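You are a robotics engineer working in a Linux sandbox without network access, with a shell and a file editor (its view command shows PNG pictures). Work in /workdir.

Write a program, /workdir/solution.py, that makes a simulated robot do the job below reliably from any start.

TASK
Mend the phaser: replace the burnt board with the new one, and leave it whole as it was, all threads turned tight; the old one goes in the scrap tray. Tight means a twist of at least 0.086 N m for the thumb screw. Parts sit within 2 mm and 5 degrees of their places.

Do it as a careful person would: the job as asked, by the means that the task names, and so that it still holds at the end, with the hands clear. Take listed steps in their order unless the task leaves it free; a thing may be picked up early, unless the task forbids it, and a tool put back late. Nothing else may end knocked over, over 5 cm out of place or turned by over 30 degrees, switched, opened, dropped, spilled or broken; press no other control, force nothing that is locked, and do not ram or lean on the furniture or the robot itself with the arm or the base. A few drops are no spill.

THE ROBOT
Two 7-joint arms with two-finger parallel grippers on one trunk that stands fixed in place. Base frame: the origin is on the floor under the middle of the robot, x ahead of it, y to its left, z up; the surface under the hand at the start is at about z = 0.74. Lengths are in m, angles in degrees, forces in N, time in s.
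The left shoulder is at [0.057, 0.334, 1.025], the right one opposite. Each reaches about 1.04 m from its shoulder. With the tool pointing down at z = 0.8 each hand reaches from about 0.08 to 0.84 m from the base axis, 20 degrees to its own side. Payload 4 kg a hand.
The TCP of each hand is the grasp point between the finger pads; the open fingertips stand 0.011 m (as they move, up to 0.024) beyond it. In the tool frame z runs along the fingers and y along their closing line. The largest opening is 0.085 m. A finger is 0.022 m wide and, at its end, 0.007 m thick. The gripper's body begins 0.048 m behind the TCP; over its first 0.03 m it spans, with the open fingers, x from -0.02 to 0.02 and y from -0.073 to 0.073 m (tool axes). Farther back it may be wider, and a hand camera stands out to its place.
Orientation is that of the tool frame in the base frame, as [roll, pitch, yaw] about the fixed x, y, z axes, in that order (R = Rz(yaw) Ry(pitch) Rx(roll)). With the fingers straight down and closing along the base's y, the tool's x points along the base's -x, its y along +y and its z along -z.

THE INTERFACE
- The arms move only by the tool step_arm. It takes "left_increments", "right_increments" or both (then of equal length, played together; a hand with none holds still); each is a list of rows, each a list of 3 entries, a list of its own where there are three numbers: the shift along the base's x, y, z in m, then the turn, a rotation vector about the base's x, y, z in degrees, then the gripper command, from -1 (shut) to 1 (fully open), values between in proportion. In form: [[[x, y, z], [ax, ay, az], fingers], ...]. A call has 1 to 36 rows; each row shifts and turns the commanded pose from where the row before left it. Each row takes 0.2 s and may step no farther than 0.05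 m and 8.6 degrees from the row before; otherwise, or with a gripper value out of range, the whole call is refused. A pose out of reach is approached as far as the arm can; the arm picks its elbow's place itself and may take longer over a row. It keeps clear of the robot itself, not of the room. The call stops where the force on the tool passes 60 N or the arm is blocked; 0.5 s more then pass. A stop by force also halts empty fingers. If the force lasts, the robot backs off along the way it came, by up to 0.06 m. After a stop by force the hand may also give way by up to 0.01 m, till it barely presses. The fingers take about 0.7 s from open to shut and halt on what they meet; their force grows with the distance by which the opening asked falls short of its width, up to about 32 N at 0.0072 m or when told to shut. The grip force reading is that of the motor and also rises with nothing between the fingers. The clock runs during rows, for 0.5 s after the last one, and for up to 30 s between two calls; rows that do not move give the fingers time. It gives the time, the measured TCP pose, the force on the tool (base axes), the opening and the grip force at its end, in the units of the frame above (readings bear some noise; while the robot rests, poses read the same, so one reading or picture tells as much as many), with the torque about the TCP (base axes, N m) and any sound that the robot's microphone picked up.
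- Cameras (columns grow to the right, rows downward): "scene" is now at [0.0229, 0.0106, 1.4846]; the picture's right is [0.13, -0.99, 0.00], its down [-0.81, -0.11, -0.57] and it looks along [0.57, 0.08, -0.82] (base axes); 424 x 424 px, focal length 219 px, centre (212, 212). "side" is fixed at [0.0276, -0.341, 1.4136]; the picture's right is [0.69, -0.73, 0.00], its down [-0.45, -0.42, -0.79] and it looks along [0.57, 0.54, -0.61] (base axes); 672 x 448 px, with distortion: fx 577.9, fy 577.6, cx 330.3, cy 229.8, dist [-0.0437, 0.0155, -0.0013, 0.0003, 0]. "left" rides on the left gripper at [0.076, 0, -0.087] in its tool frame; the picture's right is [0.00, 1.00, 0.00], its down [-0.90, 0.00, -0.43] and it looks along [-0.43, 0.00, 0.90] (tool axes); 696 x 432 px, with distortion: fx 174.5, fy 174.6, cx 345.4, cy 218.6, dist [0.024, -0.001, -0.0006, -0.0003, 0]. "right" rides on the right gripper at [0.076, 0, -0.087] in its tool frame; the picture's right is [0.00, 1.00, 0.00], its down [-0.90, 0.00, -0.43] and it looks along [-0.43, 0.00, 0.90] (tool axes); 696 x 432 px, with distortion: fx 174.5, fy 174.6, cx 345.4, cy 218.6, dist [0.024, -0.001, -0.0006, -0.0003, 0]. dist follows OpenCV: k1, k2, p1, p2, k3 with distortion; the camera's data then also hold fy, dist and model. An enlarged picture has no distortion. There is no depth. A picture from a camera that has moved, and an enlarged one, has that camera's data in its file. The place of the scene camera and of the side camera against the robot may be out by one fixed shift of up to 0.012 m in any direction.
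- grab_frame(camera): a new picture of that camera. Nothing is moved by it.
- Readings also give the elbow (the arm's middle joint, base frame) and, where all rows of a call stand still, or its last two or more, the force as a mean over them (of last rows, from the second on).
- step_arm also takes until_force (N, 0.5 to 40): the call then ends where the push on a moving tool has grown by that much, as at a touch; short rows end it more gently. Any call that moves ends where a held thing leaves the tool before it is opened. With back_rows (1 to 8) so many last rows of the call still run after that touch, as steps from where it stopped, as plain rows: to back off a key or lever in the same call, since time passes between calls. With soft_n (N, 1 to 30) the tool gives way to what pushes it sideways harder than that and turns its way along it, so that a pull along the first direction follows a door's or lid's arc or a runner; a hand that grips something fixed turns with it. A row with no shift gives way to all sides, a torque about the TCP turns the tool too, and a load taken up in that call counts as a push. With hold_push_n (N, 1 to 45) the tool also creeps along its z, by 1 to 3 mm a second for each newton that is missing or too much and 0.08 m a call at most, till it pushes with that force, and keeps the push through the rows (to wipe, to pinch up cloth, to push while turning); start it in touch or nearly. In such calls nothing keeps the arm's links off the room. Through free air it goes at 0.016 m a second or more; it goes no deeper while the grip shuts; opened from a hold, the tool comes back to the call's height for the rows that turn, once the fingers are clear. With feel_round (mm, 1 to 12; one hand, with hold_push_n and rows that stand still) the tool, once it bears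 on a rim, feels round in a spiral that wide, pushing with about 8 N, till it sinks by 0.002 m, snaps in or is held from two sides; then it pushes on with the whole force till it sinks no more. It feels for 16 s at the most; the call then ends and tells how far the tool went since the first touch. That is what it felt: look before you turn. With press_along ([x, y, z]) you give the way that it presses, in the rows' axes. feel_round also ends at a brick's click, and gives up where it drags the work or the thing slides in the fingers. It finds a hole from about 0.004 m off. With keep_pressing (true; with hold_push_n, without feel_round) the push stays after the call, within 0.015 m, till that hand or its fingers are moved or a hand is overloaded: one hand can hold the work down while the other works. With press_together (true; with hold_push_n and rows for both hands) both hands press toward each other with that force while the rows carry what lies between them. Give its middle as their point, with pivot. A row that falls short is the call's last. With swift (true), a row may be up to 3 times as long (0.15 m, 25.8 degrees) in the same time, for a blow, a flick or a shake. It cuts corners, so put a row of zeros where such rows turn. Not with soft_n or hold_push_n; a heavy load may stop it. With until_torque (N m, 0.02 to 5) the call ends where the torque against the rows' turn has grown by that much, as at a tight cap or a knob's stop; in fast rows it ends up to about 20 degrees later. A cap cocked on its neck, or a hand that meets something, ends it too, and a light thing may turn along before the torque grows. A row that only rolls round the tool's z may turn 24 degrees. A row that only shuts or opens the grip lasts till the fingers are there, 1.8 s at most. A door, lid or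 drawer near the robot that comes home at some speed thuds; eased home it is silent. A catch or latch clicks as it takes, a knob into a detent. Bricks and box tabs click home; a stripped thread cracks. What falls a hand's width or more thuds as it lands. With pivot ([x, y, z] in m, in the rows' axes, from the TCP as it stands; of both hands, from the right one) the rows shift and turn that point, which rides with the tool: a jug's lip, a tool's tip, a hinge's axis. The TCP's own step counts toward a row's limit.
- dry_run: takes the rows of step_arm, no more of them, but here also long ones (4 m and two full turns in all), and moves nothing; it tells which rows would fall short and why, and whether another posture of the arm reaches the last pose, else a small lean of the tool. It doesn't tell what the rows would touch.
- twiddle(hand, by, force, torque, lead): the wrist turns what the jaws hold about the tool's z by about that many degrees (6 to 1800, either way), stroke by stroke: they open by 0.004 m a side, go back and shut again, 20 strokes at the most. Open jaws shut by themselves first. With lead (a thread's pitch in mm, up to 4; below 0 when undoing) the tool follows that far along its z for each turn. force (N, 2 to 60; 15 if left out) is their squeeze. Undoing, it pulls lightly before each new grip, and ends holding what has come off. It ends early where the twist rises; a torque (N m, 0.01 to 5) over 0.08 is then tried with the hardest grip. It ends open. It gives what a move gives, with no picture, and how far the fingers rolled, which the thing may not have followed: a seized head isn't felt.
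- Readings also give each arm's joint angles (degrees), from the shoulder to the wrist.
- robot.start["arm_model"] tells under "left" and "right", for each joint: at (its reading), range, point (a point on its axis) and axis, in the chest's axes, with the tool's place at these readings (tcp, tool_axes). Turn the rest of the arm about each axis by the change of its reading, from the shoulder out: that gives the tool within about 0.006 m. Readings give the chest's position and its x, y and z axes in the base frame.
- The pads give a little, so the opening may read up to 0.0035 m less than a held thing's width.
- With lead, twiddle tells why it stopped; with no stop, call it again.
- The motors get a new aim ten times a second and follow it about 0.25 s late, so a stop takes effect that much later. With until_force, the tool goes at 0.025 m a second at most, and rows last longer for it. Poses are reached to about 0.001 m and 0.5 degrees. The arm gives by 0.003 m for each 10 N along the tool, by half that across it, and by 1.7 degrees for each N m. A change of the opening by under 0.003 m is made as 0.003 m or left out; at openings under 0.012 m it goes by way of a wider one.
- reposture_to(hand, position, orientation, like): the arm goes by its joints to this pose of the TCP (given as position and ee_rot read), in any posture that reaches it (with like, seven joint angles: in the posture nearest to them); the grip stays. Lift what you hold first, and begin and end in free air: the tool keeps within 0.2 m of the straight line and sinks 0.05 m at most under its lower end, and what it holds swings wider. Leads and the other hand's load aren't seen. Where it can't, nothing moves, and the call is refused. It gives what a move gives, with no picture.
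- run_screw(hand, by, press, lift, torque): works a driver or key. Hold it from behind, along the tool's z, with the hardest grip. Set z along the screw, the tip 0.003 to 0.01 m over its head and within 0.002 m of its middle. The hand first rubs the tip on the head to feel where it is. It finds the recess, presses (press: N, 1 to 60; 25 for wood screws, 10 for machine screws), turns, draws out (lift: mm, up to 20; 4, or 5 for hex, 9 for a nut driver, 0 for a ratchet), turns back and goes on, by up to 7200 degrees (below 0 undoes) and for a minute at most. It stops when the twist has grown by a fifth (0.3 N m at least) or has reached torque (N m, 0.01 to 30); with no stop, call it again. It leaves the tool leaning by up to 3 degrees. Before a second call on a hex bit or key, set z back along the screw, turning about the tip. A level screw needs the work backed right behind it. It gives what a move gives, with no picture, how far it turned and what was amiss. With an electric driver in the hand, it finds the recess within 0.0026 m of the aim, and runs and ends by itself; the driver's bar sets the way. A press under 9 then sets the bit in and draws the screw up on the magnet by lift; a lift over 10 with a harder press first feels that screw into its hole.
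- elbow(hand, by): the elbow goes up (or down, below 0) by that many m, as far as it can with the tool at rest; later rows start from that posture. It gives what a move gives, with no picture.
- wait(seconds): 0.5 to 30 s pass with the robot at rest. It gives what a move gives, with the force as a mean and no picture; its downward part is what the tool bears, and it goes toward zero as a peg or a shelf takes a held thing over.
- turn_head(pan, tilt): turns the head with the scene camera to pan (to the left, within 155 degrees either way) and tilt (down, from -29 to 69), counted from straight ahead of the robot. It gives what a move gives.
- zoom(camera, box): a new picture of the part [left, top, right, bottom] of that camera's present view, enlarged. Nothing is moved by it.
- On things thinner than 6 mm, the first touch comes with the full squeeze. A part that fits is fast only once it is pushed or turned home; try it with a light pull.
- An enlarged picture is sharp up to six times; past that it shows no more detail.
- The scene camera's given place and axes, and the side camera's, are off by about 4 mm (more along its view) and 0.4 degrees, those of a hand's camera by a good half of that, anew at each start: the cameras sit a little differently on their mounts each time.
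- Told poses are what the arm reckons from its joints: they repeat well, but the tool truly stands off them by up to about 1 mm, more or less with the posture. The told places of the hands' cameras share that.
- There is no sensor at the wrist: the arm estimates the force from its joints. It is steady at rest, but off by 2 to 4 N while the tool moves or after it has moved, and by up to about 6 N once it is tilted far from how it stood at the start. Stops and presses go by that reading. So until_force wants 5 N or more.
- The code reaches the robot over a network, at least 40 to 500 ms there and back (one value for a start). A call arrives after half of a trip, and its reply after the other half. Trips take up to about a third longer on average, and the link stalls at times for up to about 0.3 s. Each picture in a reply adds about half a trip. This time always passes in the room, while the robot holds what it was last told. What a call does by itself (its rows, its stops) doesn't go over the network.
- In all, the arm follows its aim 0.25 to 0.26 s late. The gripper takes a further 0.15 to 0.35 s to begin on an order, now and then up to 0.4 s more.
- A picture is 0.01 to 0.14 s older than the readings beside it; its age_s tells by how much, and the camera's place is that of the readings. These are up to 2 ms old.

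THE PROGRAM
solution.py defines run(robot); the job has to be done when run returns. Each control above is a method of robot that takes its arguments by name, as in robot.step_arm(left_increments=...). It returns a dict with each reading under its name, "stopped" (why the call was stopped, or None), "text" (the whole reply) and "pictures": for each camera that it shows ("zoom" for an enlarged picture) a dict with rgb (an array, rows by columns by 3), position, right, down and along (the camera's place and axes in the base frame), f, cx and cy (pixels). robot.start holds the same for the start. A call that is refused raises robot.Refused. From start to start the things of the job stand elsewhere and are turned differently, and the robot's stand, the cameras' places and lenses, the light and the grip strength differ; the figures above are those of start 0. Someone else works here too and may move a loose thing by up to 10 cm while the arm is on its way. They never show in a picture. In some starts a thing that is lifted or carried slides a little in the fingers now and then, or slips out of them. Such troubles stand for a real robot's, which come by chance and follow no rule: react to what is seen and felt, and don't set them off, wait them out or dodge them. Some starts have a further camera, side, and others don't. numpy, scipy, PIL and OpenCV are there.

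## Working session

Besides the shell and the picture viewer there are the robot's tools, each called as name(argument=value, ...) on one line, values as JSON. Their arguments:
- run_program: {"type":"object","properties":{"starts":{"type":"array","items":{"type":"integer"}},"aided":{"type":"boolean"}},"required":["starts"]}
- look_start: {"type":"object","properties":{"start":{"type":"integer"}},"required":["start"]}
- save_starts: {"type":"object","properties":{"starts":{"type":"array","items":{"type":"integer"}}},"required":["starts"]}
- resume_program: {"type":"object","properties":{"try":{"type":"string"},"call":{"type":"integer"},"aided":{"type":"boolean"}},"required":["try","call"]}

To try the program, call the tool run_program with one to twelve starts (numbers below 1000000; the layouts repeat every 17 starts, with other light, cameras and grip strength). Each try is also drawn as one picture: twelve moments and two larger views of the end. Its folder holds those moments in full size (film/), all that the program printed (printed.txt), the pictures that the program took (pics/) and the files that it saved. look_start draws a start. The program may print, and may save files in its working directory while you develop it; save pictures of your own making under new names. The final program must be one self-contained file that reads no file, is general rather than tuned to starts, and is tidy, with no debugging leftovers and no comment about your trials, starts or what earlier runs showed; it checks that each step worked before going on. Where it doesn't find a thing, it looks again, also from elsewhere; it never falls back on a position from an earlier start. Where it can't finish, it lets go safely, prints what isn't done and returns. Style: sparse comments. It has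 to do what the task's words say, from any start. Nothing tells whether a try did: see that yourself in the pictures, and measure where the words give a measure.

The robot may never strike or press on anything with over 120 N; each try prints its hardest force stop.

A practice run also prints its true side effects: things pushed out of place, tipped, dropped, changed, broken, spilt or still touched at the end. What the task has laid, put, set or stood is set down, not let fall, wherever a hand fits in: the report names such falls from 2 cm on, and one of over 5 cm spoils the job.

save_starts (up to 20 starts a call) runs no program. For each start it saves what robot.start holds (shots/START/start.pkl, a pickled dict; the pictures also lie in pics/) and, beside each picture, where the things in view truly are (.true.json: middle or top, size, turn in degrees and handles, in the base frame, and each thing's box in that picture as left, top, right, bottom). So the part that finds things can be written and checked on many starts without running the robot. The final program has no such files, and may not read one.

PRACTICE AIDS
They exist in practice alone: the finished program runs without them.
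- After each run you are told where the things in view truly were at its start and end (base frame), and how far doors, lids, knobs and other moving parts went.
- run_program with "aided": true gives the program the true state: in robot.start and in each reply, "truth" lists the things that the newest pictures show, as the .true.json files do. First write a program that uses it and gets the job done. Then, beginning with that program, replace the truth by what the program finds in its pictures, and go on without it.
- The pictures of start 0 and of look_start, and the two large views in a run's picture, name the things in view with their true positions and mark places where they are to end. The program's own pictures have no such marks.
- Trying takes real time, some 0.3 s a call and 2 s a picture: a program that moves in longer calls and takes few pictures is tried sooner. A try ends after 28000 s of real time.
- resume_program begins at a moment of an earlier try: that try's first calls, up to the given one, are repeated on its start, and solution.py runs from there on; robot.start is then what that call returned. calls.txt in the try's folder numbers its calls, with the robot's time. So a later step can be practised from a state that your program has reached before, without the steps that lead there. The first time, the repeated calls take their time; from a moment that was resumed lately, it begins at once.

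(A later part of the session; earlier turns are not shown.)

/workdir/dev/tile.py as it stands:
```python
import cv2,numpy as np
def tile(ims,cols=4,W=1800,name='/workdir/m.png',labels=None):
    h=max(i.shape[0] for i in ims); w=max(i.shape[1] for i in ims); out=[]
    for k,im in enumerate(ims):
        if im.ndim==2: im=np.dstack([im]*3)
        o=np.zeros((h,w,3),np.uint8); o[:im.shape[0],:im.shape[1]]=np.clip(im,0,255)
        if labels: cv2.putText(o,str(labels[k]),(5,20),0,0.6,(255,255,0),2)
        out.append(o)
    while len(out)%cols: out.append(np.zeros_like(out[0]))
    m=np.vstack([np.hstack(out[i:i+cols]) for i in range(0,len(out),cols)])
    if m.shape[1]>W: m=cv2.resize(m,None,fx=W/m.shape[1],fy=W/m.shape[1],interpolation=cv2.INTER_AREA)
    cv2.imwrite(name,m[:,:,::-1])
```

View /workdir/runs/091_start169/film.png

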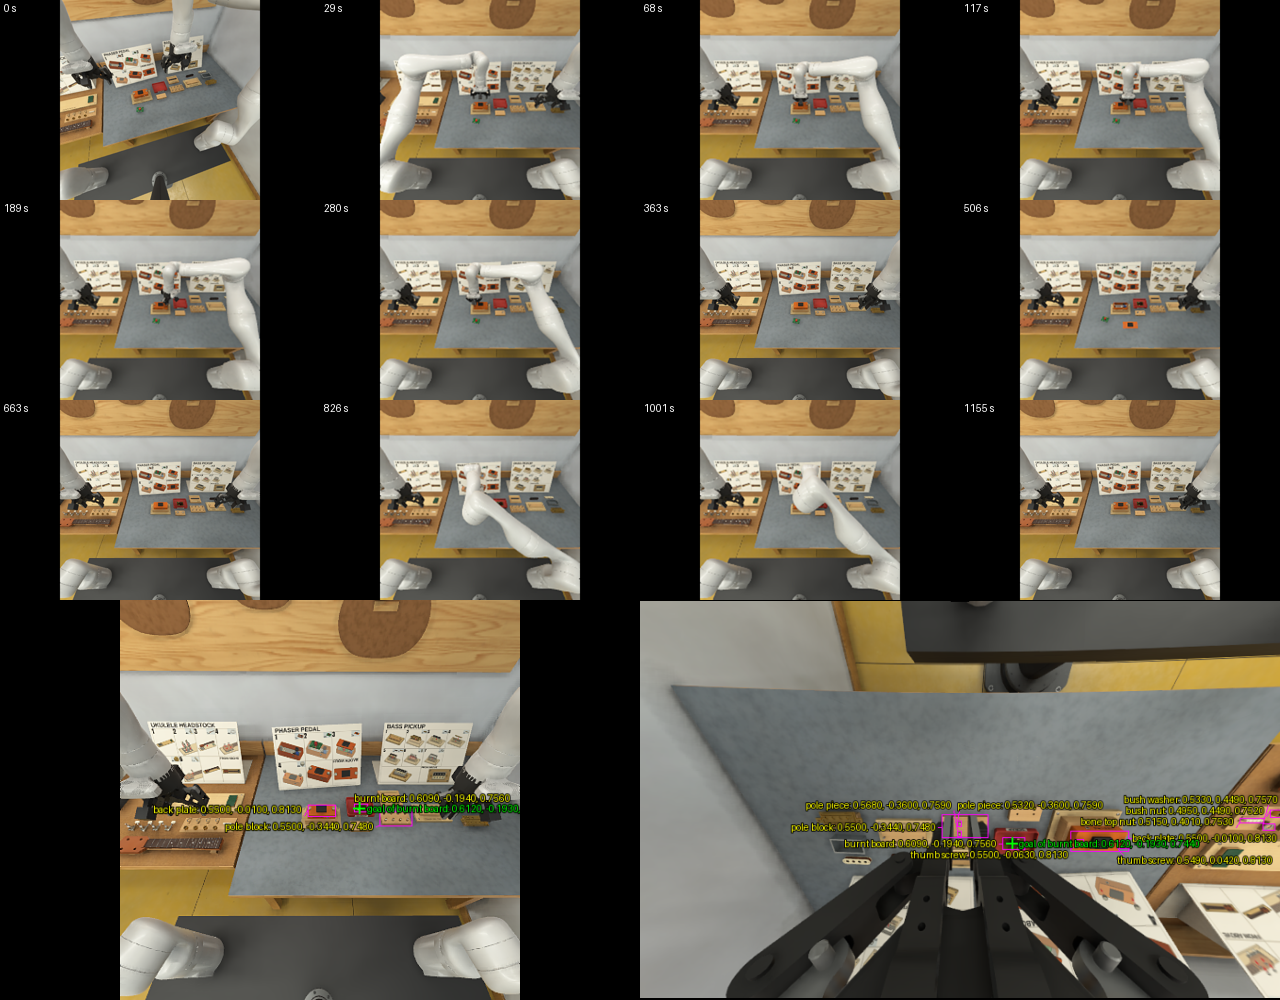

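```bash
cd /workdir && sed -n 420,900p solution.py
```

```text
    elif thing is BLOCK:
        rough = align(view, DRILLED, rough, 0.009, 4, 0)[0]
    pose, share = fit(view, thing.outline, rough, 0.003, 2, 0.003 * (thing.outline is not BOARD))
    return pose._replace(z=guess.z) if share > (0.4 if thing is PEDAL else 0.5) else None


def long_end(view, board):
    """The board's pose with y toward the long one of its two white plug marks, or None if they can't be told apart."""
    def marked(pose):
        lines = [(side * x, PLUG_AT + y, 0, 1) for side in (-1, 1) for x in (0.008, 0.009, 0.01) for y in (-0.0021, 0.0021)]
        lines += [(side * x, end * PLUG_AT + y, 1, 0) for side in (-1, 1) for x, end in ((0.011, 1), (0.006, -1))
                  for y in (-0.001, 0, 0.001)]
        across = np.array([-0.001, 0.001, -0.0003, 0, 0.0003])
        red = view.sample(np.array([[pose.point(x + t * dx, y + t * dy) for t in across] for x, y, dx, dy in lines]))[..., 0]
        return np.clip(red[:, 2:].max(1) - red[:, :2].max(1), 0, 0.3).mean()

    flipped = board._replace(yaw=wrap(board.yaw + 180))
    lead = marked(board) - marked(flipped)
    return None if abs(lead) < 0.06 else board if lead > 0 else flipped


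def measure_head(view, guess, within=0.004):
    """The pose of an upright screw, known by the flat disc inside its head's knurled ring, or None."""
    plan = Plan(view, guess.xy, within + 0.0084, guess.z + HEAD_TOP, 0.00015)
    slopes = np.gradient(blurred(plan.logs, 1), axis=(0, 1))
    rough = np.tanh(np.linalg.norm(np.concatenate(slopes, -1), axis=-1) / 0.04)
    radius = np.hypot(*np.mgrid[-56:57, -56:57]) * plan.cell
    ring, inside, disc = (cv2.filter2D(rough, -1, mask / mask.sum())[56:-56, 56:-56]
                          for mask in (abs(radius - 0.0075) < 0.0004, abs(radius - 0.0065) < 0.0003, radius < 0.0068))
    score = ring - 0.7 * inside - 0.5 * disc
    best = np.unravel_index(score.argmax(), score.shape)
    return guess._replace(xy=plan.grid[56:, 56:][best][:2]) if score[best] > 0.35 else None


def measure_near(view, thing, guess):
    """The pose of a thing that should lie within a few millimetres of a guess, or None."""
    if thing is SCREW:
        # A screw slides along its length, which shows as a shift toward the camera.
        head, sight = measure_head(view, guess), view.position - guess.point(z=HEAD_TOP)
        if head is None:
            return None
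        slide = sight * ((guess.xy - head.xy) @ sight[:2]) / (sight[:2] @ sight[:2])
        return Pose(head.xy + slide[:2], head.z + slide[2], head.yaw)
    if thing.outline is None:
        return guess
    pose, share = fit(view, thing.outline, guess, 0.004, 6, 0.002 * (thing is PLATE))
    return pose._replace(z=guess.z) if share > 0.35 else None


SKETCH_CELL, SKETCH_HALF = 0.0003, 66


def grain(image):
    """The directions of an image's edges, as doubled angles so that light and dark may change places."""
    down, across = np.gradient(blurred(image, 1))
    return np.dstack([across ** 2 - down ** 2, 2 * across * down]) / (across ** 2 + down ** 2 + 0.0001)[..., None]


def screw_grain(yaw, tilt):
    """The grain of a sketch of a tilted screw from above. Round sketches count less, as much else is round."""
    sketch, rot = np.zeros((2 * SKETCH_HALF + 1,) * 2, np.float32), Rot.from_euler('yz', [tilt, yaw], degrees=True)
    shank, collar, knurl, top = (0.002, -SHANK, 0), (0.0045, 0, 0.004), (0.0084, 0.004, HEAD_TOP), (0.0074, HEAD_TOP)
    for shade, part in enumerate((shank, collar, knurl, top) if tilt < 90 else (knurl, collar, shank), 1):
        rings = np.array([rot.apply(circle(part[0], z - HEAD_MIDDLE, 24)[:, :3]) for z in part[1:]])
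        pixels = np.round(rings[..., :2] / SKETCH_CELL + SKETCH_HALF).astype(np.int32)
        cv2.fillConvexPoly(sketch, cv2.convexHull(np.vstack(pixels)), 0.2 * shade)
        if part is knurl:
            cv2.polylines(sketch, pixels.transpose(1, 0, 2)[7:18].copy(), False, 0)
    sketch = grain(sketch) - blurred(grain(sketch), 12)
    return sketch / np.linalg.norm(sketch) * {0: 0.6, 180: 0.78}.get(tilt, 1)


def measure_fallen(view, xy, other):
    """The best match for a fallen screw, but for the other one: its score, its head's middle (x toward the top) and its tilt."""
    sketches = {state: screw_grain(*state) for state in [(0, 0), (0, 180), *product(range(0, 360, 8), (63, 90, 110))]}
    found, sight = [], (other - view.position) / np.linalg.norm(other - view.position)
    inner = np.s_[SKETCH_HALF:-SKETCH_HALF, SKETCH_HALF:-SKETCH_HALF]
    for z in (TABLE + 0.009, BLOCK_TOP + 0.012, PLATE_ON + 0.011):
        plan = Plan(view, xy, 0.06, z, SKETCH_CELL)
        usable = plan.seen & (np.linalg.norm(np.cross(plan.grid - other, sight), axis=-1) > 0.011)
        seen, metal = grain(plan.light - blurred(plan.light, 2.8)) * usable[..., None], blurred(plan.warm, 8) < 0.16
        for (yaw, tilt), sketch in sketches.items():
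            scores = cv2.matchTemplate(seen, sketch, cv2.TM_CCORR) * metal[inner]
            best = np.unravel_index(scores.argmax(), scores.shape)
            found.append((scores[best], Pose(plan.grid[inner][best][:2], z, yaw), tilt))
    return max(found, key=lambda match: match[0])


def clear_grip(view, screw, tilt, pedal):
    """Where the fingers get round a fallen screw with the least in their way, across its head if they can."""
    plan, grips = Plan(view, screw.xy, 0.04, screw.z, 0.001), []
    walls = (np.abs((plan.grid[..., :2] - pedal.xy) @ turned(pedal.yaw)) < JIG).all(-1)
    clutter = (plan.wood | plan.red | plan.orange) + 10 * walls
    for turn, shift in product(range(-90, 90, 10), (0, -0.007, 0.007)):
        lengthwise = abs(np.sin(np.radians(turn)) * np.sin(np.radians(tilt)))
        grip = screw.moved(-0.0065 * lengthwise)._replace(yaw=screw.yaw + turn).moved(shift)
        x, y = np.abs((plan.grid[..., :2] - grip.xy) @ turned(grip.yaw)).transpose(2, 0, 1)
        blocked = clutter[(x < 0.013) & (y > 0.014) & (y < 0.026)].mean()
        grips.append((blocked + 0.02 * lengthwise + abs(shift), grip))
    return min(grips, key=lambda option: option[0])[1]


Held = namedtuple('Held', 'thing offset yaw')


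class Hand:
    """One arm. Its positions are those of the point between the fingertips."""

    def __init__(self, robot, side):
        self.robot, self.side = robot, side
        self.sign = 1 if side == 'left' else -1
        self.shoulder = np.array([0.06, 0.335 * self.sign, 1.025])
        self.home = np.array([0.36, 0.36 * self.sign, 1.03])
        self.camera_shift, self.height_error = np.zeros(3), 0.0
        self.held = None
        self.read(robot.wait(seconds=0.5))
        self.opening = self.width
        self.sync()
        self.wide = View(robot.grab_frame(camera=side)['pictures'][side])
        self.camera_axes = self.rot.inv().apply(self.wide.axes)
        self.camera_offset = self.pos + self.rot.apply(CAMERA) - self.wide.position

    def read(self, reply):
        self.reply = reply
        self.rot = Rot.from_euler('xyz', reply[self.side + '_ee_rot'], degrees=True)
        self.pos = reply[self.side + '_position'] + TIP * self.rot.apply(UP)
        self.width, self.force = reply[self.side + '_width'], np.array(reply[self.side + '_wrist_force'])
        return reply

    def sync(self):
        """Take the measured pose for the commanded one."""
        self.aim, self.aim_rot = self.pos.copy(), self.rot
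        along = self.rot.apply(UP)
        tilt = np.cross(-UP, along)[:2]
        self.lean = tilt * np.degrees(np.arctan2(np.linalg.norm(tilt), -along[2])) / max(np.linalg.norm(tilt), 1e-9)
        upright = Rot.from_rotvec([*-self.lean, 0], degrees=True) * self.rot * DOWN.inv()
        about = self.sign * (140 - self.reply[self.side + '_joint angles'][6])
        self.yaw = about + wrap(upright.as_rotvec(degrees=True)[2] - about)

    def yaw_for(self, yaw, period=360.0):
        """The smallest equivalent of a yaw that the wrist can roll to, or None."""
        options = [y for y in wrap(yaw, period) + period * np.arange(-2, 3) if -15 <= y * self.sign <= 280]
        return min(options, key=abs, default=None)

    def reaches(self, point, lean=(0, 0)):
        return np.linalg.norm(point - WRIST * attitude(0, lean).apply(UP) - self.shoulder) <= REACH

    def lean_for(self, point, axis=None):
        """The least lean, about a given level axis or the best one, that brings a point within reach."""
        away = (point - self.shoulder)[:2]
        best = np.array([away[1], -away[0]]) / np.linalg.norm(away)
        axis = best if axis is None else axis * np.copysign(1, axis @ best)
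        return next((angle * axis for angle in np.arange(0, 45, 0.25) if self.reaches(point, angle * axis)), 45 * axis)

    def row(self, point=None, rot=None):
        """The row that takes the commanded pose there."""
        point, rot = self.aim if point is None else point, self.aim_rot if rot is None else rot
        turn = np.round((rot * self.aim_rot.inv()).as_rotvec(degrees=True), 1)
        rot = Rot.from_rotvec(turn, degrees=True) * self.aim_rot
        swing = TIP * (rot.apply(UP) - self.aim_rot.apply(UP))
        shift = np.round(point - self.aim - swing, 4)
        self.aim, self.aim_rot = self.aim + shift + swing, rot
        return [shift.tolist(), turn.tolist(), float(np.clip(self.opening / 0.0425 - 1, -1, 1))]

    def rows(self, point=None, yaw=None, lean=None, step=0.03, turn=8.0):
        start, yaw0, lean0 = self.aim.copy(), self.yaw, self.lean
        point = start if point is None else np.asarray(point, float)
        self.yaw = yaw0 if yaw is None else yaw
        self.lean = lean0 if lean is None else np.asarray(lean, float)
        angle = abs(self.yaw - yaw0) + np.linalg.norm(self.lean - lean0)
        count = max(1, int(np.ceil(max(np.linalg.norm(point - start) / step, angle / turn))))
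        return [self.row(start + t * (point - start), attitude(yaw0 + t * (self.yaw - yaw0), lean0 + t * (self.lean - lean0)))
                for t in np.arange(1, count + 1) / count]

    def roll_rows(self, yaw, rise=0.0):
        """Quick rows that only roll about the tool's z."""
        count = max(1, int(np.ceil(abs(yaw - self.yaw) / 23.5)))
        turn, self.yaw = Rot.from_euler('z', (self.yaw - yaw) / count, degrees=True), yaw
        return [self.row(point, self.aim_rot * turn) for point in np.linspace(self.aim, self.aim + rise * UP, count + 1)[1:]]

    def grip_row(self, opening):
        self.opening = opening
        return [self.row()]

    def play(self, rows, **options):
        """Run rows; tells whether they were stopped."""
        for first in range(0, len(rows), 36):
            stopped = self.read(self.robot.step_arm(**{self.side + '_increments': rows[first:first + 36]}, **options))['stopped']
            if stopped or 'out of reach' in self.reply['text']:
                self.sync()
            if self.held and (self.width < 0.008 or f'({self.side} hand): the held thing left' in (stopped or '')):
                lost, self.held = Lost(self.held.thing, self.carried()), None
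                raise lost
            if stopped:
                return True
        return False

    def go(self, rows):
        """Run rows to their end. An empty hand may be halted as it lifts off something, and then goes on."""
        goal = self.aim.copy(), self.yaw, self.lean
        if self.play(rows + [self.row()]):
            if 'left the tool' not in self.reply['stopped']:
                raise Stuck(f'the {self.side} arm was stopped ({self.reply["stopped"]})')
            self.move(*goal, step=0.01)

    def move(self, point=None, yaw=None, lean=None, step=0.03):
        self.go(self.rows(point, yaw, lean, step))

    def untwist(self):
        """If the arm has wound itself toward its joints' ends, take it home by its joints."""
        if np.abs(self.reply[self.side + '_joint angles'] - POSTURE).max() > 100:
            with suppress(self.robot.Refused):
                self.read(self.robot.reposture_to(hand=self.side, position=(self.home + TIP * UP).tolist(),
                                                  orientation=[180, 0, 180], like=POSTURE.tolist()))
                self.sync()

    def roll(self, yaw):
        if abs(yaw - self.yaw) > 1:
            self.go(self.roll_rows(yaw))

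    def grip(self, opening):
        if opening > 0:
            self.held = None
        self.play(self.grip_row(opening))

    def settle(self, point):
        """Go to a point and trim off what the arm misses it by."""
        self.move(point, step=0.01)
        for _ in range(3):
            if apart(self.pos, point) < 0.0003:
                break
            self.aim[:2] += 0.7 * (self.pos - self.aim)[:2]
            self.move(point)

    def touch(self, z, force=6, step=0.002):
        """Go down to a height; tells whether something was met first. One stop may be noise, so it takes two."""
        met = all(self.play(self.rows(at(self.aim, z), step=step), until_force=force) for _ in range(2))
        if self.pos[2] > self.aim[2] + 0.0012:
            met = True
            self.move(at(self.aim, self.pos[2]))
        return met

    def press(self, force, floor):
        """Bear down with a force, or till a floor is reached. The bending arm also pushes sideways:
        give way to that, and steer against any skid."""
        start = self.pos.copy()
        for _ in range(15):
            if self.force[2] > force or self.pos[2] < floor:
                break
            self.move(self.aim + at(0.0005 * self.force + 0.6 * (start - self.pos), -0.003))

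    def ease(self):
        self.move(self.pos, step=0.005)

    def wiggle(self, radius=0.002):
        """Circle out from the commanded place and back."""
        middle = self.aim.copy()
        radii = radius * np.interp(range(24), (-1, 9, 17, 23), (0, 1, 1, 0))
        self.go([self.row(middle + at(turned(45 * k) @ [r, 0], 0)) for k, r in enumerate(radii)])

    def twiddle(self, **options):
        self.read(self.robot.twiddle(hand=self.side, **options))
        self.sync()
        return self.reply['stopped'] or ''

    def hold(self, thing, pose):
        """Note where a gripped thing sits in the fingers."""
        self.held = Held(thing, self.rot.inv().apply(pose.point() - self.pos), pose.yaw - self.yaw)

    def clasp(self, thing, pose):
        """Shut the fingers on a thing; tells whether they found its width, and opens them again if not."""
        self.grip(0)
        if abs(self.width - thing.grasp.width) < 0.003:
            self.hold(thing, pose)
        else:
            self.grip(thing.grasp.opening)
        return self.held is not None

    def carried(self):
        point = self.pos + self.rot.apply(self.held.offset)
        return Pose(point[:2], point[2], self.yaw + self.held.yaw)

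    def grip_for(self, pose):
        """The fingertips' place, yaw and lean that bring the held thing to a pose, as level as it is now."""
        yaw = self.yaw_for(pose.yaw - self.held.yaw)
        yaw = self.yaw + wrap(pose.yaw - self.held.yaw - self.yaw) if yaw is None else yaw
        lean = turned(yaw - self.yaw) @ self.lean
        return pose.point() - attitude(yaw, lean).apply(self.held.offset), yaw, lean

    def look(self, point=None, half=None):
        """A picture from the hand's camera, enlarged round a point if one is given."""
        if point is None:
            picture = self.robot.grab_frame(camera=self.side)['pictures'][self.side]
        else:
            self.wide.position, self.wide.axes = self.pos + self.rot.apply(CAMERA), self.rot.apply(self.camera_axes)
            picture = self.robot.zoom(camera=self.side, box=self.wide.box(point, half))['pictures']['zoom']
        tool = self.pos - TIP * self.rot.apply(UP), self.rot, self.width
        return View(picture, self.camera_offset + self.rot.apply(self.camera_shift), tool)


PACE, STROKE = 0.035, 270.0
SEARCH = [np.zeros(2)] + [turned(angle) @ [radius, 0] for radius in (0.001, 0.002) for angle in (0, 180, 90, 270)]
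TORQUE, SEATED = 0.15, 0.001
GRIPPED_PUSH, BARE_PUSH, BRACING = 19, 30, (14, 19, 24)


class Job:
    def __init__(self, robot):
        self.robot = robot
        self.right, self.left = self.hands = Hand(robot, 'right'), Hand(robot, 'left')
        self.pedal = None
        self.seen = {}
        self.parked = set()

    # Moving about

    def other(self, hand):
        return self.left if hand is self.right else self.right

    def park(self, hand):
        if np.linalg.norm(hand.aim - hand.home) > 0.01:
            if hand.aim[2] < RIM + 0.04:
                hand.move(at(hand.aim, RIM + 0.04))
            hand.roll(0)
            hand.move(hand.home, 0, (0, 0), step=0.045)
        hand.untwist()

    def travel(self, hand, goal, yaw=None, lean=None, hang=0.0, radius=0.05):
        """Cross the table low, rising only over the pedal, and stop above a goal."""
        self.park(self.other(hand))
        start, yaw0, lean0 = hand.aim.copy(), hand.yaw, hand.lean
        yaw, lean = yaw0 if yaw is None else yaw, lean0 if lean is None else np.asarray(lean, float)
        count = int(np.ceil(max(np.linalg.norm(goal - start) / PACE, (abs(yaw - yaw0) + np.linalg.norm(lean - lean0)) / 8, 1)))
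        t = np.linspace(0, 1, count + 1)[:, None]
        path = start + t * (goal - start)
        local = np.abs((path[:, :2] - self.pedal.xy) @ turned(self.pedal.yaw)) - [0.05, 0.08]
        floor = hang + np.where(np.linalg.norm(np.maximum(local, 0), axis=1) < radius, RIM + 0.022, TABLE + 0.04)
        gaps = np.linalg.norm(path[:, None, :2] - path[None, :, :2], axis=-1)
        path[:, 2] = np.maximum(path[:, 2], (floor - np.maximum(gaps - PACE, 0)).max(1))
        rows = hand.rows(path[0], step=0.01) if path[0, 2] > start[2] + 0.001 else []
        for point, share in zip(path[1:], t[1:, 0]):
            rows += hand.rows(point, yaw0 + share * (yaw - yaw0), lean0 + share * (lean - lean0), step=0.045, turn=8.4)
        hand.go(rows)

    def hover(self, hand, point, yaw=0.0):
        if abs(yaw - hand.yaw) > 40:
            hand.move(at(hand.aim, max(hand.aim[2], TABLE + 0.06)))
            hand.roll(yaw)
        self.travel(hand, point, yaw, hand.lean_for(point))

    def nearer(self, *points):
        """The hand that reaches all of these points with the least lean."""
        return min(self.hands, key=lambda hand: max(np.linalg.norm(hand.lean_for(point)) for point in points))

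    # Looking

    def overview(self, point=(0.55, 0.0), half=0.42):
        """An enlarged picture from the head, with both arms out of its way."""
        for hand in self.hands:
            self.park(hand)
        self.robot.turn_head(pan=bearing(point), tilt=50)
        wide = View(self.robot.grab_frame(camera='scene')['pictures']['scene'])
        return View(self.robot.zoom(camera='scene', box=wide.box(at(point, TABLE), half))['pictures']['zoom'])

    def find(self, thing, guess, within=0.45):
        """Search from the head, then with it turned, then from the hands."""
        def views():
            yield self.overview()
            yield self.overview(guess.xy, 0.25)
            for side in (1, -1):
                yield self.overview((0.55, 0.25 * side), 0.3)
            for hand in self.hands:
                hand.move([0.45, 0.12 * hand.sign, 1.03])
                yield hand.look(at(guess.xy, TABLE), 0.4)
                self.park(hand)

        for view in views():
            pose = spot(view, thing, guess, within)
            if pose and (self.pedal is None or pose.xy[0] < self.pedal.xy[0] + 0.19):
                self.seen[thing.name] = pose
                return pose
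        raise Stuck(f"the {thing.name} can't be found")

    def locate(self, hand, thing, guess=None):
        """Hover over a thing and measure it, following it if it has been moved."""
        guess = guess or self.seen[thing.name]
        for attempt in range(6):
            aside = turned(120 * attempt) @ [-0.025, 0] * (attempt > 1)
            self.hover(hand, at(guess.xy + aside, guess.z + 0.07))
            view = hand.look(guess.point(), thing.half)
            pose = measure(view, thing, guess)
            if pose and thing is NEW_BOARD:
                pose = long_end(view, pose)
            if pose and apart(pose.xy, guess.xy) < 0.02:
                self.seen[thing.name] = pose
                return pose
            guess = pose or spot(hand.look(), thing, guess, 0.14) or self.find(thing, guess)
        raise Stuck(f"the {thing.name} can't be made out")

    def both_sides(self, hand, pose, half, attempt):
        """Two views of a place from opposite sides."""
        hand.grip(0.085)
        self.hover(hand, at(pose.xy, PLATE_ON + 0.075 + 0.008 * attempt))
        views = []
        for yaw in (hand.sign * (180 - 10 * attempt), 0):
            hand.roll(yaw)
            views.append(hand.look(pose.point(), half))
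        return views

    def sight(self, hand, thing):
        """The rough pose of a thing that may lie askew and at any height."""
        guess = self.seen[thing.name]
        for attempt in range(4):
            pose = triangulate(self.both_sides(hand, guess._replace(z=TABLE + 0.03), 0.16, attempt), thing, guess)
            if pose and apart(pose.xy, guess.xy) < 0.03:
                self.seen[thing.name] = pose
                return pose
            guess = pose or self.find(thing, guess._replace(z=thing.down))
        raise Stuck(f"the {thing.name} can't be made out")

    def calibrate(self, hand):
        """Learn from the closed pedal where the hand's camera and fingertips truly are."""
        guess = self.pedal._replace(z=PLATE_ON)
        for attempt in range(4):
            views = self.both_sides(hand, guess, 0.085, attempt)
            poses, shares = zip(*(fit(view, CLOSED, spot(view, PEDAL, guess, 0.04) or guess, 0.003, 2, 0.008) for view in views))
            if min(shares) > 0.4 and abs(poses[0].z - poses[1].z) < 0.004:
                hand.camera_shift += camera_error(views, CLOSED, poses, PLATE_ON)
                pedal = self.locate(hand, PEDAL, guess)
                hand.height_error = np.clip(self.probe(hand, pedal.point(z=BY_PAD.top)), -0.0025, 0.0025)
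                return pedal._replace(z=RIM)
        raise Stuck("the pedal can't be made out")

    def probe(self, hand, point, push=0):
        """Feel for a point with the shut fingers, and push on it if asked; tells how far above it they were stopped."""
        hand.grip(0)
        self.hover(hand, point + 0.012 * UP)
        if hand.touch(point[2] - 0.006) and push:
            hand.press(push, point[2] - 0.004)
            hand.ease()
        height = hand.pos[2] - 0.008 * np.sin(np.radians(np.linalg.norm(hand.lean))) - point[2]
        hand.move(hand.aim + 0.012 * UP)
        return height - hand.height_error

    def see_case(self, hand):
        """Measure the open pedal from above."""
        for attempt in range(3):
            self.hover(hand, self.pedal.point(0.012 * attempt, SOCKETS_AT / 2, 0.07))
            view = hand.look(self.pedal.point(), 0.08)
            pose, share = fit(view, CASE, self.pedal, 0.004, 3, 0.003)
            if share > 0.45:
                view.position[2] += RIM - pose.z
                self.pedal = pose._replace(z=RIM)
                return view
        raise Stuck("the open pedal can't be made out")

    def free_spot(self, hands, radius, ahead=0.0):
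        """The bare piece of table nearest to the pedal, at least so far in front of it, that these hands reach."""
        plan = Plan(self.overview(), self.pedal.xy, 0.45, TABLE, 0.004)
        distance = np.linalg.norm(plan.grid[..., :2] - self.pedal.xy, axis=-1)
        before = plan.grid[..., 0] < self.pedal.xy[0] - ahead
        colour = np.dstack([plan.warm / 0.09, plan.yellow / 0.09, plan.light / 0.45])
        table = np.median(colour[plan.seen & before & (distance > 0.1) & (distance < 0.2)], axis=0)
        bare = plan.seen & (np.abs(colour - table).max(-1) < 1) & (np.abs(plan.light - cv2.medianBlur(plan.light, 5)) < 0.15)
        room = cv2.distanceTransform(np.pad(bare, 1).astype(np.uint8), cv2.DIST_L2, 5)[1:-1, 1:-1] * plan.cell
        fits = before & (room > radius + 0.025)
        for point in plan.grid[fits][np.argsort(distance[fits])]:
            if point[0] > 0.3 and all(hand.reaches(point + 0.1 * UP) for hand in hands):
                return point[:2]
        raise Stuck('there is no free place on the table')

    # Handling

    def pick(self, hand, thing, pose, yaw, lean):
        """Grip a thing that has just been measured; tells whether it is held."""
        grasp, loose = thing.grasp, pose.z == thing.down
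        hand.grip(grasp.opening)
        hand.roll(yaw)
        hand.move(pose.point(z=grasp.grip + 0.022), yaw, lean)
        hand.touch(pose.z + grasp.grip, 8, 0.004)
        low = hand.pos[2] < pose.z + grasp.grip + 0.004
```

```bash
cd /workdir && cat dev/show.py; ls runs/091_start169/pics | grep png | tr '\n' ' '; echo; ls runs/091_start178/pics | grep png | tr '\n' ' '; grep -n "twiddle\|turn_head" runs/091_start178/calls.txt | tr '\n' ';'
```

```text
# show.py RUN n n n ... : views with their fits
import sys,pickle,glob; sys.path.insert(0,'/workdir/dev')
from tile import *
for f in ('a_head','b_see','b_things'): exec(open(f'/workdir/src/{f}.py').read())
np.set_printoptions(precision=2,suppress=True,linewidth=200)
def rundir(r): return glob.glob('/workdir/runs/'+r)[0] if glob.glob('/workdir/runs/'+r) else glob.glob('/workdir/runs/'+r+'*')[0]
def load(r,n):
    d=rundir(r); p=dict(pickle.load(open(d+'/pics.pkl','rb'))[n]); p['rgb']=cv2.imread(d+'/v%03d.png'%n)[:,:,::-1].copy()
    t=p['tool']; return View(p,(0,0,0),t and (t[0],Rot.from_quat(t[1]),t[2])),p
def draw(v,outline,pose,im=None,col=(0,255,255)):
    im=v.rgb.copy() if im is None else im
    pts,_=placed(outline,pose); ok=v.shows(pts)
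    for (u,w),k in zip(v.project(pts)-0.5,ok): cv2.circle(im,(int(u*16),int(w*16)),16,col if k else (255,0,255),-1,cv2.LINE_AA,4)
    return im
def sheet(ims,cols=2,w=640,out='/workdir/m.png'):
    ims=[cv2.resize(i,(w,int(w*i.shape[0]/i.shape[1])),interpolation=cv2.INTER_AREA) for i in ims]; h=max(i.shape[0] for i in ims)
    rows=(len(ims)+cols-1)//cols; S=np.zeros((rows*h,cols*w,3),np.uint8)
    for k,i in enumerate(ims): S[k//cols*h:k//cols*h+i.shape[0],k%cols*w:k%cols*w+w]=i
    cv2.imwrite(out,S[:,:,::-1])
if __name__=='__main__':
    ims=[]; r=None; cols=2
    for a in sys.argv[1:]:
        if a.startswith('c'): cols=int(a[1:]); continue
        if '_' in a: r=a; continue
        v,p=load(r,int(a)); im=v.rgb.copy()
        for o,g,f,q in p['fits']: draw(v,o,Pose(*f),im)
        cv2.putText(im,'%s v%s'%(r,a),(5,20),0,0.6,(255,255,0),2); ims.append(im)
    sheet(ims,cols,1280//cols)
000_left.png 000_right.png 000_scene.png 000_side.png 002_right.png 004_left.png 010_scene.png 011_zoom.png 013_scene.png 014_zoom.png 019_zoom.png 022_zoom.png 024_zoom.png 039_zoom.png 041_zoom.png 044_zoom.png 054_zoom.png 083_zoom.png 087_zoom.png 088_zoom.png 102_zoom.png 124_zoom.png 128_zoom.png 129_zoom.png 143_scene.png 144_zoom.png 147_zoom.png 160_zoom.png 162_zoom.png 165_zoom.png 170_zoom.png 187_zoom.png 195_zoom.png 203_zoom.png 207_zoom.png 209_zoom.png 214_zoom.png 222_zoom.png 224_zoom.png 225_right.png 227_zoom.png 232_zoom.png 241_zoom.png 278_zoom.png 280_zoom.png 284_zoom.png 293_zoom.png 310_zoom.png 314_scene.png 315_zoom.png 318_zoom.png 338_zoom.png 340_zoom.png 344_zoom.png 352_zoom.png 367_zoom.png 369_zoom.png 372_zoom.png 376_zoom.png 383_zoom.png 384_zoom.png 424_zoom.png 427_zoom.png 431_zoom.png 435_zoom.png 436_zoom.png 
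000_left.png 000_right.png 000_scene.png 000_side.png 002_right.png 004_left.png 009_scene.png 010_zoom.png 012_scene.png 013_zoom.png 018_zoom.png 021_zoom.png 023_zoom.png 037_zoom.png 039_zoom.png 041_zoom.png 051_zoom.png 080_zoom.png 084_zoom.png 085_zoom.png 099_zoom.png 124_zoom.png 128_zoom.png 129_zoom.png 143_scene.png 144_zoom.png 147_zoom.png 165_zoom.png 182_zoom.png 190_zoom.png 199_zoom.png 202_zoom.png 204_zoom.png 209_zoom.png 218_zoom.png 254_zoom.png 256_zoom.png 260_zoom.png 269_zoom.png 283_zoom.png 285_zoom.png 288_zoom.png 293_zoom.png 300_zoom.png 301_zoom.png 343_zoom.png 346_zoom.png 350_zoom.png 357_zoom.png 358_zoom.png 7:7 10.2 s turn_head;10:10 12.4 s turn_head;59:59 169.3 s twiddle;95:95 302.9 s twiddle;114:114 326.5 s turn_head;285:285 655.6 s twiddle;288:288 669.8 s twiddle;291:291 683.4 s twiddle;336:336 832.1 s twiddle;342:342 849.3 s twiddle;348:348 866.6 s twiddle;
```

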